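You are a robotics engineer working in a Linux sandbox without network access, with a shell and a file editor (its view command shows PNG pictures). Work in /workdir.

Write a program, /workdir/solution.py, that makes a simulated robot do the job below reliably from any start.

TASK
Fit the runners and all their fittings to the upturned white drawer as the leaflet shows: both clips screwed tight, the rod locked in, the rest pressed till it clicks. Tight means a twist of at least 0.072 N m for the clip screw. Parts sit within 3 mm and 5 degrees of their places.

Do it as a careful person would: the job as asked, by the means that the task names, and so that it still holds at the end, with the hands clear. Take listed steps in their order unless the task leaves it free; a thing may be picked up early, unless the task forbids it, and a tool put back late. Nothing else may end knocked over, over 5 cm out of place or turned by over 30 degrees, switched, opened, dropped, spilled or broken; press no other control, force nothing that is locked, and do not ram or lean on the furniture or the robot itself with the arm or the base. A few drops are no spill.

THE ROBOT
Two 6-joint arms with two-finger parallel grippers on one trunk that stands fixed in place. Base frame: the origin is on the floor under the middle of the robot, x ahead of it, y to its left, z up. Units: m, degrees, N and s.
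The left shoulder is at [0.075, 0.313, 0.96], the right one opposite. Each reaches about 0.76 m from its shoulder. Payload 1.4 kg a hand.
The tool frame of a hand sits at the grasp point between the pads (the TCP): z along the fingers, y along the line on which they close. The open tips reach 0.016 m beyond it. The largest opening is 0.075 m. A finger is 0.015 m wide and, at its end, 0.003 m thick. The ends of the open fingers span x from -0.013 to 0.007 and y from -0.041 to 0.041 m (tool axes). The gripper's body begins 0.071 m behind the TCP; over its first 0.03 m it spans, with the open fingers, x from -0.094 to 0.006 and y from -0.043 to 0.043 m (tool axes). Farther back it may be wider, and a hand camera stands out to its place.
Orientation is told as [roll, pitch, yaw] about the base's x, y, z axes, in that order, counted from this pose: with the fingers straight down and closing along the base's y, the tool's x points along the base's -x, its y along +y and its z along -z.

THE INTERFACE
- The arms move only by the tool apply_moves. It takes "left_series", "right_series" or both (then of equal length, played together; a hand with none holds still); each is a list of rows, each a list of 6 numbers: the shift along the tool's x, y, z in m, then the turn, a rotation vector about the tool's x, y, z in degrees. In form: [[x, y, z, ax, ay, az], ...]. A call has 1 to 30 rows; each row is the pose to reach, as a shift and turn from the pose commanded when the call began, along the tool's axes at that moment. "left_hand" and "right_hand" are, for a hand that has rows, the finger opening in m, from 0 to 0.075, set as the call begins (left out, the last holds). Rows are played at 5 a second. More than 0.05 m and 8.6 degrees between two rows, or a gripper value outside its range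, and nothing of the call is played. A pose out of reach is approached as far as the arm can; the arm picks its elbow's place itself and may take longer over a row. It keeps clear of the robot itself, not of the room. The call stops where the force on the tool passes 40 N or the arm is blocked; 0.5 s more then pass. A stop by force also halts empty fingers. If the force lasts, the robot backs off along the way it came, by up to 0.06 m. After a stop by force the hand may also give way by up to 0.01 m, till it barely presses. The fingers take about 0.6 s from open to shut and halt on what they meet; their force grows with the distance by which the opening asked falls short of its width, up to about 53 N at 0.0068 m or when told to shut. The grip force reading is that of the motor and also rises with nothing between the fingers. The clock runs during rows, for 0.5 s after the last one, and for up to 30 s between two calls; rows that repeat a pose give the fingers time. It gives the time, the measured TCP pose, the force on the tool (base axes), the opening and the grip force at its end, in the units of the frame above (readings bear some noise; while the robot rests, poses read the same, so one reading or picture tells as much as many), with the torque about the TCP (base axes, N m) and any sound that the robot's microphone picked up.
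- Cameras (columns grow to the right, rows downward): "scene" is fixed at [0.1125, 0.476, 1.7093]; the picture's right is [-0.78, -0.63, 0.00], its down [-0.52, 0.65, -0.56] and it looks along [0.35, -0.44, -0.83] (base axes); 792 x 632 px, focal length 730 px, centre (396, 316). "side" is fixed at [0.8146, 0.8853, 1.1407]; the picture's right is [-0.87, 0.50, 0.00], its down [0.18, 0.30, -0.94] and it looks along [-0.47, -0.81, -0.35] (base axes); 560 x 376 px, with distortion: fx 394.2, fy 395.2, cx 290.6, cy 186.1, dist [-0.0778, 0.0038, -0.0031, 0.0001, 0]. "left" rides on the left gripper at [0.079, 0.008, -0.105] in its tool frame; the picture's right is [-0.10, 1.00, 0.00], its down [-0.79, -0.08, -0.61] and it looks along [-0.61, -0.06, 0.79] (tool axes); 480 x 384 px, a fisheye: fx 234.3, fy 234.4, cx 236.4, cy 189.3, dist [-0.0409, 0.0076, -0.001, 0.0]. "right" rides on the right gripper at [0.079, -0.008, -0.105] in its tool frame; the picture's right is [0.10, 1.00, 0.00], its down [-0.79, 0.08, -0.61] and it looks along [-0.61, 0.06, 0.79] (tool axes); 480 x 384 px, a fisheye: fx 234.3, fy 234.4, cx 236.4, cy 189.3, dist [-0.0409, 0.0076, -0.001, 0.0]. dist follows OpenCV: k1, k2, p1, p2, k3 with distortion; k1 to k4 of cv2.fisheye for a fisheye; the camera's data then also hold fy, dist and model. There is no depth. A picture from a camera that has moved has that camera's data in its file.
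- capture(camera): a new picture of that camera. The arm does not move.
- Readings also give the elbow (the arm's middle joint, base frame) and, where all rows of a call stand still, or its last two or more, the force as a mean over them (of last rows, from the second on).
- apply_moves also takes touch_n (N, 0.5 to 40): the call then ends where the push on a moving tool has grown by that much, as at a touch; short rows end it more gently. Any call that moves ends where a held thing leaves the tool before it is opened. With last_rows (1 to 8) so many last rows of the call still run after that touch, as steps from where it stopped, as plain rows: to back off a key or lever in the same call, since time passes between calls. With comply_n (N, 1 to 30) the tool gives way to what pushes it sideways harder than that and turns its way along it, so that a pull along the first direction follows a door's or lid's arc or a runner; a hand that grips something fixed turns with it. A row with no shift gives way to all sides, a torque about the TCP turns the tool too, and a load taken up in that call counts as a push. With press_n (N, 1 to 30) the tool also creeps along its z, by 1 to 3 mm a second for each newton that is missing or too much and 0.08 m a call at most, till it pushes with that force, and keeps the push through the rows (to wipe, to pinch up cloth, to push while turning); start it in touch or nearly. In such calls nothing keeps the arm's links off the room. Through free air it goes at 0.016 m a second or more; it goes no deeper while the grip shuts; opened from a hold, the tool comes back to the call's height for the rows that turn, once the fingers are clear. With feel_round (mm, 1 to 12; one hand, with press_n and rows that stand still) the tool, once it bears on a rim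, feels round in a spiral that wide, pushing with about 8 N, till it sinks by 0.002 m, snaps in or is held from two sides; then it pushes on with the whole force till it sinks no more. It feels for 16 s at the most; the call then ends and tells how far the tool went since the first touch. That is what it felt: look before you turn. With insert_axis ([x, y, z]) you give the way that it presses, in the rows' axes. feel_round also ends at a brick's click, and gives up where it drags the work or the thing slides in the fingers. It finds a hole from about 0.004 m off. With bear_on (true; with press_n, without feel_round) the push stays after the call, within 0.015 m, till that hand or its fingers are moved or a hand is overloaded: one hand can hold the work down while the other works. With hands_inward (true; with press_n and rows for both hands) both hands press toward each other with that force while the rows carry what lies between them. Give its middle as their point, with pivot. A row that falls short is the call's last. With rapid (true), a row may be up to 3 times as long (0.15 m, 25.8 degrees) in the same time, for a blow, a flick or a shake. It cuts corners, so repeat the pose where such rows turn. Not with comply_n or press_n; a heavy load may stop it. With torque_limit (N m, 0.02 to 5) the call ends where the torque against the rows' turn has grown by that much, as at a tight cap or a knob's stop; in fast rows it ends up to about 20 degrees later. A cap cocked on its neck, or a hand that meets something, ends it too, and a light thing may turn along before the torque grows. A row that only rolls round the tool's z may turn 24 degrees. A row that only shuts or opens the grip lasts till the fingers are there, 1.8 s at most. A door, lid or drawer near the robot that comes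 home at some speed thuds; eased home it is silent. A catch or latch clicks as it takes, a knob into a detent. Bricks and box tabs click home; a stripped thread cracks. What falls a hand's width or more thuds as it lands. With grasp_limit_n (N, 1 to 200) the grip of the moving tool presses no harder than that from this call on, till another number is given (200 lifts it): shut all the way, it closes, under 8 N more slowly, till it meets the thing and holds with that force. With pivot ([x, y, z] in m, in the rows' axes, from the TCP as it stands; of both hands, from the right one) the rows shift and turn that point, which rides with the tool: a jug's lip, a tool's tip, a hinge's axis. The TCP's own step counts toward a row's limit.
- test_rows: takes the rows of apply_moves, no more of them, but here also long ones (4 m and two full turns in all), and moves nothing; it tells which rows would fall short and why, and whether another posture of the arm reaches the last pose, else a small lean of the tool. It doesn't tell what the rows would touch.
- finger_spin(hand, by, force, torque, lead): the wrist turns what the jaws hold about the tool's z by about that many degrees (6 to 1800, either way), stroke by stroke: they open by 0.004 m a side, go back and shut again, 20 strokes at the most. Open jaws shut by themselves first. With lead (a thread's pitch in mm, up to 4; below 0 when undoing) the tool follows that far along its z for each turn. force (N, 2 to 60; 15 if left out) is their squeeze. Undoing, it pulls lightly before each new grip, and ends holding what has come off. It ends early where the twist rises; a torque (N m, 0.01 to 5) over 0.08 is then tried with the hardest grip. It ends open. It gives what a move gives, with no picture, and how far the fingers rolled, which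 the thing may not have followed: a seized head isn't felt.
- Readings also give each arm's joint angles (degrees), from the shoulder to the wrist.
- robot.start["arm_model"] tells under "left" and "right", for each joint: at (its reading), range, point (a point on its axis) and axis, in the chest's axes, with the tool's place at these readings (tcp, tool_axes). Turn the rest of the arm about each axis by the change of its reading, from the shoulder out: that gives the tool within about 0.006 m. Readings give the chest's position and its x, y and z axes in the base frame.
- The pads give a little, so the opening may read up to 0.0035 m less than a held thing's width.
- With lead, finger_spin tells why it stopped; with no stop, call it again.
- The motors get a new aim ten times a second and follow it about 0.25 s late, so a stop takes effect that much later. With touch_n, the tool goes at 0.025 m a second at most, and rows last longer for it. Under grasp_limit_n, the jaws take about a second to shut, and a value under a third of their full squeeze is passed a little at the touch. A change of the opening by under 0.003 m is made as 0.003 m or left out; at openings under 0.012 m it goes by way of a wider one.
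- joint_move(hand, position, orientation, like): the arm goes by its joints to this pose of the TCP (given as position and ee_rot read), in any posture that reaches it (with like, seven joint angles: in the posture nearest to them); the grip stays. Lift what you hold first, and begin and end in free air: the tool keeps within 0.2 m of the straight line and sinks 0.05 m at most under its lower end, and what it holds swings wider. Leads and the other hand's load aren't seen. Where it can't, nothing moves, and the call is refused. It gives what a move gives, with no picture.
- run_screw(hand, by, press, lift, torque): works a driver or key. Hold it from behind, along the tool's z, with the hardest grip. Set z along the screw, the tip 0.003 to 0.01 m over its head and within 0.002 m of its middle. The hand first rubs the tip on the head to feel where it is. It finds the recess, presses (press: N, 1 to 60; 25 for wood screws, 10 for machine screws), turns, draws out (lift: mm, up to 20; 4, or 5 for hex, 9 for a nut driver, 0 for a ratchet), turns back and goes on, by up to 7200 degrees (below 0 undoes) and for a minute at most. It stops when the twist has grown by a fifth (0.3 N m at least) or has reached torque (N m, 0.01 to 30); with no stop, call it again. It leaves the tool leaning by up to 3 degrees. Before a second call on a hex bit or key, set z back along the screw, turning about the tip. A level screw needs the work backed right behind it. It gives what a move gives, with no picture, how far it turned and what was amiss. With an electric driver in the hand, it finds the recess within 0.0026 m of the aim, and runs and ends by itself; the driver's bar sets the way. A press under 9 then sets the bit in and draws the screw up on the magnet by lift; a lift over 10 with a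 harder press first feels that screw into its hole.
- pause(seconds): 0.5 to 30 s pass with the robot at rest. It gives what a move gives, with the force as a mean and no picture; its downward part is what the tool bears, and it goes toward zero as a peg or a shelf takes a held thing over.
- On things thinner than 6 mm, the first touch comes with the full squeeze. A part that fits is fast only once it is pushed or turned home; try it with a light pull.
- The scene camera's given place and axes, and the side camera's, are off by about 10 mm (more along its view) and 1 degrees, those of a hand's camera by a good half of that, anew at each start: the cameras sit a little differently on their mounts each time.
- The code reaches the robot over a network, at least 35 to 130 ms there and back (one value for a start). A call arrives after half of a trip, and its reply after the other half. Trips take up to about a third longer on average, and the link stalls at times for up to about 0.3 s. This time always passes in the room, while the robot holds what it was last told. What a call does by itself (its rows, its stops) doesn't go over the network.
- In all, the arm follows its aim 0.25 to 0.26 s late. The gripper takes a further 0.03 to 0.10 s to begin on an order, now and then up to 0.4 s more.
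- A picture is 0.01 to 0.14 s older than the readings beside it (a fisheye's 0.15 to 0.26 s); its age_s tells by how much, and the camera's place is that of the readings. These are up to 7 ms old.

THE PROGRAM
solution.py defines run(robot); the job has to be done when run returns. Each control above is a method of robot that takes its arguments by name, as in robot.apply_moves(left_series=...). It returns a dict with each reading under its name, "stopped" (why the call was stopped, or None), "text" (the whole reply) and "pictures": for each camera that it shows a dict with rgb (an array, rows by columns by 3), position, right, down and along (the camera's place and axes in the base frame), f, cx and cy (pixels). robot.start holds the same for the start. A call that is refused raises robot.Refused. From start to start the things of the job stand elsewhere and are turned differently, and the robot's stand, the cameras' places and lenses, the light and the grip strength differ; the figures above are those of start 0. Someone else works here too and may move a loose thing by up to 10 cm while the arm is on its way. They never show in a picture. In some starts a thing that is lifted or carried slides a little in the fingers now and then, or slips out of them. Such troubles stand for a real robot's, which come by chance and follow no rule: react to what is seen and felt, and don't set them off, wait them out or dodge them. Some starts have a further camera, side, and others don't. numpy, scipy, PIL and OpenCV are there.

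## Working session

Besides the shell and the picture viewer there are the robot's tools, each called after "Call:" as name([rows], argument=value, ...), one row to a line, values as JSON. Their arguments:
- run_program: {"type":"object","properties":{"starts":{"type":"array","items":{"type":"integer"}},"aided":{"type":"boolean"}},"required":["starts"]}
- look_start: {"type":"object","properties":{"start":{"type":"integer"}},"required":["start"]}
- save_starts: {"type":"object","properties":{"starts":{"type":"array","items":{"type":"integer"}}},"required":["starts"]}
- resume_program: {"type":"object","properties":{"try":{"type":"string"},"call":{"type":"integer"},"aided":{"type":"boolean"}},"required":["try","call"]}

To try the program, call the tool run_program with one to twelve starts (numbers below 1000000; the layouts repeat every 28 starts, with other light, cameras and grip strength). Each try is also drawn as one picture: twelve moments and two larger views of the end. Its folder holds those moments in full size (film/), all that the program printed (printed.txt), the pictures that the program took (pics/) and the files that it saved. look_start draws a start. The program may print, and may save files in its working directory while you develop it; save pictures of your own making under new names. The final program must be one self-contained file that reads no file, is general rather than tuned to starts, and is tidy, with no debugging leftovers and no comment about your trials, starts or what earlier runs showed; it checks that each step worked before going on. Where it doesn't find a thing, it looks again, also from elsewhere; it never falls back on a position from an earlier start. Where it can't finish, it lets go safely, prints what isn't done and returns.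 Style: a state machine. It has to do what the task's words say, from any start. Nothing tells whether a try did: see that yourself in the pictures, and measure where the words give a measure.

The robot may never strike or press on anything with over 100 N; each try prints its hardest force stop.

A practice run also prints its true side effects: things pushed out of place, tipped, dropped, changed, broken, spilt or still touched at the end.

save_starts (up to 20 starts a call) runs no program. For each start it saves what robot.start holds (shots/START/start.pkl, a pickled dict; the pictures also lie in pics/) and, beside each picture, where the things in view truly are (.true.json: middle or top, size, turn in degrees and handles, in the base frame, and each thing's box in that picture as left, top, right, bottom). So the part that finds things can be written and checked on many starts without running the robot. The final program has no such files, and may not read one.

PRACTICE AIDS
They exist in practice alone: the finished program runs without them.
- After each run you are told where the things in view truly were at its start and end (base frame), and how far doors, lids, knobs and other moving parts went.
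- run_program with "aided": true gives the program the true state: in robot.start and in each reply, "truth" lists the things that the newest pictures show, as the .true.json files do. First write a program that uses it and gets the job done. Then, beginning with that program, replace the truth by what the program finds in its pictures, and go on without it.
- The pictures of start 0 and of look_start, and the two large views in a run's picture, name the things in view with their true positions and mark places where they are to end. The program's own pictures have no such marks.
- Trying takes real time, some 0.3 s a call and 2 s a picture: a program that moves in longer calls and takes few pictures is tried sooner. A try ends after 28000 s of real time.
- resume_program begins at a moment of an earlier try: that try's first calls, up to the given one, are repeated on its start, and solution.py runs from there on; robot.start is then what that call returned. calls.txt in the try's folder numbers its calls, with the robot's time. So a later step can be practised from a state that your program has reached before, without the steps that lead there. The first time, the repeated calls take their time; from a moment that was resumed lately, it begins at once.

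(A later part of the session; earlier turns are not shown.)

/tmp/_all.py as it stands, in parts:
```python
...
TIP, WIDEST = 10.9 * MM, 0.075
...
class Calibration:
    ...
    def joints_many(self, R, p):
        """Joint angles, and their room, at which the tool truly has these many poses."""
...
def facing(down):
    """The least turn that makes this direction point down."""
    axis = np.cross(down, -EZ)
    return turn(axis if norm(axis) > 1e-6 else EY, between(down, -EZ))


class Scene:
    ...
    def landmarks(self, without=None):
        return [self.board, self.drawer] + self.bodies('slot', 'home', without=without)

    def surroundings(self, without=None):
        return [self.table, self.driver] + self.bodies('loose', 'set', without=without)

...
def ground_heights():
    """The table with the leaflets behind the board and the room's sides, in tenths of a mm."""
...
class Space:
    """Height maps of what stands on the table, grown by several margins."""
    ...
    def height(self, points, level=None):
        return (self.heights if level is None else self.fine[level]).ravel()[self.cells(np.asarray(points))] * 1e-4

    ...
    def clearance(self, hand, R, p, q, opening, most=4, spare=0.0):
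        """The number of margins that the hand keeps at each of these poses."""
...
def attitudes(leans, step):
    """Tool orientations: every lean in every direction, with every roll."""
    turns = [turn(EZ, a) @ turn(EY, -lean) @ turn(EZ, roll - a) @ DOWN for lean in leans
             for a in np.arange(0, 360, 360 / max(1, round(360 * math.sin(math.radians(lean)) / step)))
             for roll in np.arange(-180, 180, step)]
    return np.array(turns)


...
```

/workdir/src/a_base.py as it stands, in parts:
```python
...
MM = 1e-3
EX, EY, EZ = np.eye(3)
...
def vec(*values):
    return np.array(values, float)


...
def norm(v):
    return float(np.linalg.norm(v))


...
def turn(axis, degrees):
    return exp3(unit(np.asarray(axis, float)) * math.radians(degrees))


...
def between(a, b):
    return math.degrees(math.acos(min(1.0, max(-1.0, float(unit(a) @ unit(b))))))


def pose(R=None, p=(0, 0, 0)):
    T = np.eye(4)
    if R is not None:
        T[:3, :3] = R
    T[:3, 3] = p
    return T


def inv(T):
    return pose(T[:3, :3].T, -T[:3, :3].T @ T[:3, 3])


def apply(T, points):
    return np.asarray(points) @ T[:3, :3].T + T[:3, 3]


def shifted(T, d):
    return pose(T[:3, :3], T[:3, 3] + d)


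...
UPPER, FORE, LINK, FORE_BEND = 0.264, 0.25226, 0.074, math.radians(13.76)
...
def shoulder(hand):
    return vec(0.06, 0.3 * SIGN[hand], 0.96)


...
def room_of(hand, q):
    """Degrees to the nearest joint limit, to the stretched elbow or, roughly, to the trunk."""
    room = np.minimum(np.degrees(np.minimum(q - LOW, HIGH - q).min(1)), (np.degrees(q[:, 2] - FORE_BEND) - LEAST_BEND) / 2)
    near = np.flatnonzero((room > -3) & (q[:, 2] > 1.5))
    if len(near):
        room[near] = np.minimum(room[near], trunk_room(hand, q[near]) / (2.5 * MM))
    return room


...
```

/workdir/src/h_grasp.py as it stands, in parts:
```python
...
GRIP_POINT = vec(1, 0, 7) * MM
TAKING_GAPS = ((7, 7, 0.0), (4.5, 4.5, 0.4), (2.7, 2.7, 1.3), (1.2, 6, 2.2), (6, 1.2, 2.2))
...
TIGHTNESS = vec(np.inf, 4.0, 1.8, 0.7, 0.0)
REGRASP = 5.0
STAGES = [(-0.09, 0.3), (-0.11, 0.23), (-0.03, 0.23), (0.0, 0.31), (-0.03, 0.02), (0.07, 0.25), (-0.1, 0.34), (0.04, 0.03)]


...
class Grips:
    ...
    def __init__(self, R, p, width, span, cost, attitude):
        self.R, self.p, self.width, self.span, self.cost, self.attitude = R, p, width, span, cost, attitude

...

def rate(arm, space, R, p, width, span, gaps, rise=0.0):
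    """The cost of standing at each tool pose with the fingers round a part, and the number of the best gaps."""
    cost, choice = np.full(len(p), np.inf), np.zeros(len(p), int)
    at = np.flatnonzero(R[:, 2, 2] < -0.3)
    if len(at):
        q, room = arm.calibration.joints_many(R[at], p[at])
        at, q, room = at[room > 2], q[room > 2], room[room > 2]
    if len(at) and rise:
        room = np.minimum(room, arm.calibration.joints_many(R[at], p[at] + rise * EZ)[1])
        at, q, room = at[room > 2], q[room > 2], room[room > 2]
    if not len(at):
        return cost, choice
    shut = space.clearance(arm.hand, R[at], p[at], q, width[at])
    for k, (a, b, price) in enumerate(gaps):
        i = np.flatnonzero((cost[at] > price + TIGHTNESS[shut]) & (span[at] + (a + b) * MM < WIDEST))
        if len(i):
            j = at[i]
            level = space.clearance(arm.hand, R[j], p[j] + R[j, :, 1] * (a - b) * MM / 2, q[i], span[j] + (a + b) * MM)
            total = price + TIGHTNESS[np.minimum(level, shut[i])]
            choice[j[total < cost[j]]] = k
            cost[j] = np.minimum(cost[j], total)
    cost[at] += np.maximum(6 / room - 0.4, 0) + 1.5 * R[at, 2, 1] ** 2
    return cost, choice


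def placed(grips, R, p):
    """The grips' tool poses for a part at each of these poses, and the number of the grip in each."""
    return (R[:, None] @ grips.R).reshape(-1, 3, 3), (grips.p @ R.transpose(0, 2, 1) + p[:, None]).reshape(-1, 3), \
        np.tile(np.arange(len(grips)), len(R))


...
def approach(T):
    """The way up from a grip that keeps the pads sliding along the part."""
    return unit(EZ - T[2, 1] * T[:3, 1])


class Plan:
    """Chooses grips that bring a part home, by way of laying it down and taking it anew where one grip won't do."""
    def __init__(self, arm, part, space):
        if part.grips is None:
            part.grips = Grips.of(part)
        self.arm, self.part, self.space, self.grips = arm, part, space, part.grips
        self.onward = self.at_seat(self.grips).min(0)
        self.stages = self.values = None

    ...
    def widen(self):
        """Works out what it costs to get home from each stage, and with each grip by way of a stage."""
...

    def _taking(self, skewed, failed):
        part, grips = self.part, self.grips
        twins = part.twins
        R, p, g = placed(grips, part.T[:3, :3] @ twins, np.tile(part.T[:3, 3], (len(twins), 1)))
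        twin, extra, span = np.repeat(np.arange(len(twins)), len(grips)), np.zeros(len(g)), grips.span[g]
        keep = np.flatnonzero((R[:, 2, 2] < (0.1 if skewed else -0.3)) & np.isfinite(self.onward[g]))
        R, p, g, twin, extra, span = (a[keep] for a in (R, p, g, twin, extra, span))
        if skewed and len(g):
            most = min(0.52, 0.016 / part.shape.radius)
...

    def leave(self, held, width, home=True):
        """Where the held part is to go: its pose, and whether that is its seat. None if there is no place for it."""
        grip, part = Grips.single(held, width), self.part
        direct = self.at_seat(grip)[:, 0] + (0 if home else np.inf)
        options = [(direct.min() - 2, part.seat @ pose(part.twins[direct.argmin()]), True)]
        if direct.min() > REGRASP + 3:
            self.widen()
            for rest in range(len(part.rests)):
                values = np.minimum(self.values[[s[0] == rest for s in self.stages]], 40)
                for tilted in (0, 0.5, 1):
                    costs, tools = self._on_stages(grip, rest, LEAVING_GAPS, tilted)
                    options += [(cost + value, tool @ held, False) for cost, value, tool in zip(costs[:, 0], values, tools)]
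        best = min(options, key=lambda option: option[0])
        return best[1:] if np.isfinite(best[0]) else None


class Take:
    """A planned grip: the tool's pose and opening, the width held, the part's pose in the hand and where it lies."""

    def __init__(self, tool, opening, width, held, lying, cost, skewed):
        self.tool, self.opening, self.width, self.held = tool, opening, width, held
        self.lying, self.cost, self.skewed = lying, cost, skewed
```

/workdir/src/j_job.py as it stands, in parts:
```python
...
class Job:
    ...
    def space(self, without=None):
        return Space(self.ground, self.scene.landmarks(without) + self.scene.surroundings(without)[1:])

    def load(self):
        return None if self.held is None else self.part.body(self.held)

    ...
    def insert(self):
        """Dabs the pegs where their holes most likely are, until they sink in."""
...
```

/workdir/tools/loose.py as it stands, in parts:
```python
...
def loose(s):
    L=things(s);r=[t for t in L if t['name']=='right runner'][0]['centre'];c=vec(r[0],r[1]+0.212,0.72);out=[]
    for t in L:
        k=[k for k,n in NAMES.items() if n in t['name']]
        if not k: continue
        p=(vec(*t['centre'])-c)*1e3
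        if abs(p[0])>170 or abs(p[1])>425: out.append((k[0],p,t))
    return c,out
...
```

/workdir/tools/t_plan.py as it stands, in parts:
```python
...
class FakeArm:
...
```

```bash
cd /workdir; export OMP_NUM_THREADS=1; python - <<'E'
s=open('src/a_base.py').read()
s=s.replace("""    near = np.flatnonzero((room > -3) & (q[:, 2] > 1.5))
""","""    ahead = np.sin(np.cumsum(q[:, 1:4], 1) - [0, FORE_BEND, 0]) @ [UPPER, FORE, LINK] * np.cos(q[:, 0])
    near = np.flatnonzero((room > -3) & (ahead < 0.3))
""")
open('src/a_base.py','w').write(s)
s=open('src/h_grasp.py').read()
a=s.index("    def _taking(self, skewed, failed):");b=s.index("    def leave(self, held")
s=s[:a]+'''    def _best(self, R, p, width, span, cost, failed, sinking=False):
        """Of these tool poses round the part: the number, the open hand's pose, the opening and the cost of the best, or None."""
        if not len(p):
            return None
        more, choice = rate(self.arm, self.space, R, p, width, span, TAKING_GAPS, 0.02, sinking)
        cost = cost + more + 1.0 * (1 + R[:, 2, 2])
        for T in failed:
            cost += 4 * np.exp((np.sum(R * T[:3, :3], (1, 2)) - 3) / 0.15)
        for i in np.argsort(cost)[:min(np.isfinite(cost).sum(), 60)]:
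            a, b, _ = TAKING_GAPS[choice[i]]
            tool, opening = pose(R[i], opened(R[i], p[i], span[i] - width[i], a, b, sinking)), span[i] + (a + b) * MM
            if self.open_above(tool, opening):
                return i, tool, opening, cost[i]
        return None

    def _gripping(self, failed):
        """The best of the grips that hold the part squarely."""
        part, grips, twins = self.part, self.grips, self.part.twins
        R, p, g = placed(grips, part.T[:3, :3] @ twins, np.tile(part.T[:3, 3], (len(twins), 1)))
        at = np.flatnonzero((R[:, 2, 2] < -0.3) & np.isfinite(self.onward[g]))
        g = g[at]
        found = self._best(R[at], p[at], grips.width[g], grips.span[g], grips.cost[g] + self.onward[g], failed)
        if found is None:
            return None
        i, tool, opening, cost = found
        lying = part.T @ pose(twins[at[i] // len(grips)])
        return Take(tool, opening, grips.width[g[i]], inv(pose(grips.R[g[i]], grips.p[g[i]])), lying, cost, False)

    def _snatching(self, failed):
        """The best way to pinch the part anyhow, only to carry it to where it can be gripped squarely."""
        part, R = self.part, SLANTS[np.abs(SLANTS[:, 2, 1]) < 0.75]
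        points = apply(part.T, part.shape.points[::1 + len(part.shape.points) // 350]).astype(np.float32)
        middle = apply(part.T, part.balance)
        nearest = points[np.linalg.norm(points - self.arm.calibration.base[:3, 3] - shoulder(self.arm.hand), axis=1).argmin()]
        R = R[self.arm.calibration.joints_many(R, (middle + nearest) / 2 - R @ GRIP_POINT)[1] > 1]
        R = R[np.argsort(2 * R[:, 2, 1] ** 2 + R[:, 2, 2] + np.random.default_rng(len(failed)).uniform(0, 1.5, len(R)))[:900]]
        found = [pinches(points, middle, part.shape.radius, attitude) for attitude in R]
        if not found:
            return None
        R, p, width, span, cost = map(np.concatenate, zip(*found))
        found = self._best(R, p, width, span, cost + REGRASP + 3, failed, True)
        if found is None:
            return None
        i, tool, opening, cost = found
        return Take(tool, opening, width[i], inv(pose(R[i], p[i])) @ part.T, part.T, cost, True)

    def open_above(self, T, opening):
        p = T[:3, 3] + np.outer((0.004, 0.01, 0.018, 0.026), approach(T))
        R = np.repeat(T[None, :3, :3], len(p), 0)
        q, room = self.arm.calibration.joints_many(R, p)
        return room.min() > 0.5 and self.space.clearance(self.arm.hand, R, p, q, opening, 1).all()

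    def take(self, failed=()):
        """The best way to take the part from where it lies, or None; failed lists tool poses that didn't work."""
        best = self._gripping(failed)
        if best is None or best.cost > REGRASP + 3:
            self.widen()
            best = self._gripping(failed)
        if self.part.state == 'loose' and (best is None or best.cost > 2 * REGRASP + 3 - len(failed)):
            best = min(filter(None, (best, self._snatching(failed))), key=lambda take: take.cost, default=None)
        return best

'''+s[b:]
s=s.replace("def rate(arm, space, R, p, width, span, gaps, rise=0.0):","""def opened(R, p, slack, a, b, sinking):
    \"\"\"Where the hand stands with the gaps a and b, in mm, beside a part; a sinking one stands higher until it shuts.\"\"\"
    lift = sinking * np.abs(R[..., 2, 1]) * (slack / 2 + np.where(R[..., 2, 1] < 0, a, b) * MM)
    return p + R[..., 1] * (a - b) * MM / 2 + lift[..., None] * EZ


def rate(arm, space, R, p, width, span, gaps, rise=0.0, sinking=False):""")
s=s.replace("""            level = space.clearance(arm.hand, R[j], p[j] + R[j, :, 1] * (a - b) * MM / 2, q[i], span[j] + (a + b) * MM)
""","""            stand = opened(R[j], p[j], span[j] - width[j], a, b, sinking)
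            level = space.clearance(arm.hand, R[j], stand, q[i], span[j] + (a + b) * MM)
""")
s=s.replace("""def placed(grips, R, p):""","""def pinches(points, middle, radius, R):
    \"\"\"Places at which the tool, turned by R, pinches a body of these points: turns, places, widths, spans and costs.\"\"\"
    up = approach(pose(R))
    across = np.cross(R[:, 1], up)
    sides = np.linspace(*np.clip(np.percentile((points - middle) @ across, (15, 85)), -0.06, 0.06), 5)
    p = np.array([middle + s * across + h * up for s in sides for h in (-0.007, -0.0045, -0.002, 0, 0.002)]) - R @ GRIP_POINT
    x, y, z = ((points @ R)[None] - (p @ R)[:, None]).astype(np.float32).transpose(2, 0, 1)
    depth = TIP - z
    inside = np.minimum(np.minimum(depth, 0.0068 - x), 0.75 * (x + 0.003 + 0.9 * depth))
    (low, high), (first, last), (inner, outer) = ((np.where(m, y, 1).min(1), np.where(m, y, -1).max(1))
                                                  for m in (inside > 0, inside > -0.002, (inside > 0) & (depth > 0.003)))
    keep = (outer - inner > 0.004) & (high - low < 0.06)
    ends = [(inside > 0) & (np.abs(y - end[:, None]) < 0.0008) for end in (low, high)]
    a, b = (np.c_[(x * m).sum(1), (z * m).sum(1)] / np.maximum(m.sum(1), 1)[:, None] for m in ends)
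    width, centre = np.maximum(high - low, MM), (high + low) / 2
    lever = np.linalg.norm(((middle - p) @ R)[:, ::2] - (a + b) / 2, axis=1) / (0.6 * radius + 0.004)
    slant = np.linalg.norm(a - b, axis=1) / width
    cost = 3 * slant ** 2 + ((width - outer + inner) / 0.002) ** 2 + 1.5 * lever ** 2
    keep &= cost < 6
    span = 2 * np.maximum(last - centre, centre - first)
    return np.repeat(R[None], keep.sum(), 0), (p + np.outer(centre, R[:, 1]))[keep], width[keep], span[keep], cost[keep]


def placed(grips, R, p):""")
s=s.replace("REGRASP = 5.0\n","REGRASP = 5.0\nSLANTS = attitudes(range(0, 66, 5), 10)\n")
s=s.replace("""    def __init__(self, tool, opening, width, held, lying, cost, skewed):""","""    def __init__(self, tool, opening, width, held, lying, cost, rough):""").replace("self.lying, self.cost, self.skewed = lying, cost, skewed","self.lying, self.cost, self.rough = lying, cost, rough")
open('src/h_grasp.py','w').write(s)
E
cat > tools/t_far.py <<'E'
"""Plans takes for the loose parts of all layouts, with random yaws.  usage: t_far.py half [kinds]"""
import sys;sys.path.insert(0,'/workdir/tools');from t_plan import *
LL=pickle.load(open('/workdir/v/loose.pkl','rb'));scene=Scene();ground=ground_heights()
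def lay_out(p,q,tilt,yaw):
    p.state='lost';sp=Space(ground,scene.landmarks()+scene.surroundings()[1:])
    down=min([r for r in p.rests if r[1]>8],key=lambda r:abs(between(r[0],-EZ)-tilt)-0.01*r[1])[0]
    R=turn(EZ,yaw if p.kind.name!='runner' else 90)@facing(down);T=pose(R,q*MM*vec(1,1,0)-R@p.shape.centre*vec(1,1,0)-EZ*(R[2]@p.hull.T).min())
    out=EX*np.sign(q[0]) if abs(q[1])<432 else EY*np.sign(q[1]);T=shifted(T,-out*0.015*(abs(q[0])<199 and abs(q[1])<452))
    for i in range(60):
        P=apply(T,p.shape.points)
        if (P[:,2]-sp.height(P,0)).min()>-0.001: break
        T=shifted(T,out*MM)
    p.T,p.state=T,'loose';return sp
def cases(half,far=True):
    for s in range(half,28,2):
        c,L=LL[s];board=pose(None,c)
        for k,q,t in L:
            h='left' if q[1]>0 else 'right'
            if (c[0]+q[0]*MM>0.675)!=far: continue
            done=True
            for kk,hh in ORDER:
                p=scene.part(kk,hh);done&=(kk,hh)!=(k,h);p.state,p.T=('home',p.seat) if done else ('slot',p.slot)
            yield s,FakeArm(h,board),scene.part(k,h),q,t
if __name__=='__main__':
  for s,arm,p,q,t in cases(int(sys.argv[1]),len(sys.argv)<3):
    out=[];t0=time.time()
    for yaw in (0,50,90,140,200,290):
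        sp=lay_out(p,q,t['tilt'],yaw);k=Plan(arm,p,sp).take()
        out.append('-' if k is None else f"{'S'*k.rough}{k.cost:.0f}"+(f"/{abs(k.tool[2,1]):.1f}" if abs(k.tool[2,1])>0.05 else ''))
    D=norm((arm.calibration.base[:3,3]+shoulder(arm.hand)-q*MM)[:2]);print(s,p.name,q[:2].round(),f"t{t['tilt']} D{D*1e3:.0f}",*out,f'{(time.time()-t0)/6:.1f}s',flush=True)
E
(timeout 560 python tools/t_far.py 0 > /tmp/a.txt 2>&1 &  timeout 560 python tools/t_far.py 1 > /tmp/b.txt 2>&1; wait); cat /tmp/a.txt /tmp/b.txt
```

```text
0 left lever [197. 185.] t90 D643 S11/0.1 S10/0.1 - S11/0.1 S12/0.1 S10/0.1 1.2s
0 left buffer [188. 348.] t91 D639 - - - - - - 2.4s
0 left bearing [198.  95.] t90 D658 - - - - - - 1.8s
0 right buffer [ 193. -338.] t91 D636 S10 S10 S13 S11 S11 S10/0.2 2.3s
6 right wheel [ 188. -174.] t0 D641 S14/0.4 S14 S14/0.4 S14 S14/0.4 S14/0.4 2.6s
6 right buffer [ 207. -308.] t91 D650 S10 S9/0.2 S9/0.2 11/0.3 6 S9/0.2 2.6s
8 left lock [192. 259.] t25 D687 - - - - - - 1.6s
12 left lock [189. 276.] t43 D647 4 S10 10 S10 S11/0.1 S10/0.1 1.5s
18 left buffer [189. 389.] t91 D644 - - - - - - 3.3s
18 left damper [191. 306.] t90 D635 S10/0.1 S10/0.2 - S10/0.1 S9 S14/0.5 1.7s
18 right lever [ 196. -367.] t90 D640 S9 S9 S11 S9 S10/0.2 S13 1.6s
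24 right damper [ 193. -243.] t90 D643 - S14/0.5 16 S10/0.3 S11/0.2 S9 1.5s
26 left buffer [193. 312.] t91 D638 S9/0.1 S11 S13 S14 S14 S12 3.0s
26 right buffer [ 206. -279.] t91 D651 11 S9/0.2 11 11/0.3 S9/0.1 S9 2.5s
1 left lever [189. 196.] t90 D654 S13/0.6 S15/0.5 - S13/0.5 - - 1.1s
1 right lever [ 184. -308.] t90 D631 S11/0.4 S15/0.5 - S21/0.7 S11/0.5 - 1.2s
1 right buffer [ 187. -152.] t91 D635 S13/0.3 - - - S15/0.1 S13/0.2 2.3s
3 left clip [181. 160.] t36 D674 - - - - - - 0.8s
3 left buffer [189. 337.] t91 D637 S15 S15 S14 - - S14 2.3s
3 right damper [ 189. -389.] t90 D664 - S15/0.7 - - S15/0.7 - 1.0s
7 left bearing [195. 182.] t90 D712 - - - - - - 2.1s
13 left damper [189.  73.] t90 D696 - - - - - - 1.2s
13 left lock [195. 333.] t0 D639 2 S8 9 S9 3 10 1.1s
21 left buffer [186. 193.] t91 D700 - - - - - - 2.6s
23 left lever [192. 327.] t90 D638 S11/0.4 S21/0.5 - S11/0.5 S11/0.2 - 1.6s
23 right wheel [ 185. -243.] t38 D635 3 S9/0.3 S9/0.3 S9/0.3 S9 S9 2.5s
```

```bash
cd /workdir && ls && wc -l src/*.py
```

```text
__pycache__
build.sh
fake
pics
runs
shots
solution.py
src
start0
tools
v
   209 src/a_base.py
   143 src/b_shapes.py
   254 src/c_vision.py
   155 src/d_models.py
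   218 src/e_arm.py
   161 src/f_scene.py
   203 src/g_space.py
   346 src/h_grasp.py
   242 src/i_find.py
   576 src/j_job.py
     2 src/x_all.py
    29 src/x_dev.py
    15 src/x_e1.py
    42 src/x_fric.py
    19 src/x_fric2.py
    68 src/x_ins.py
     4 src/x_mode.py
    12 src/x_probe.py
    47 src/x_run.py
    31 src/x_simple.py
    27 src/x_survey.py
    12 src/x_survey2.py
    18 src/x_survey3.py
  2833 total
```

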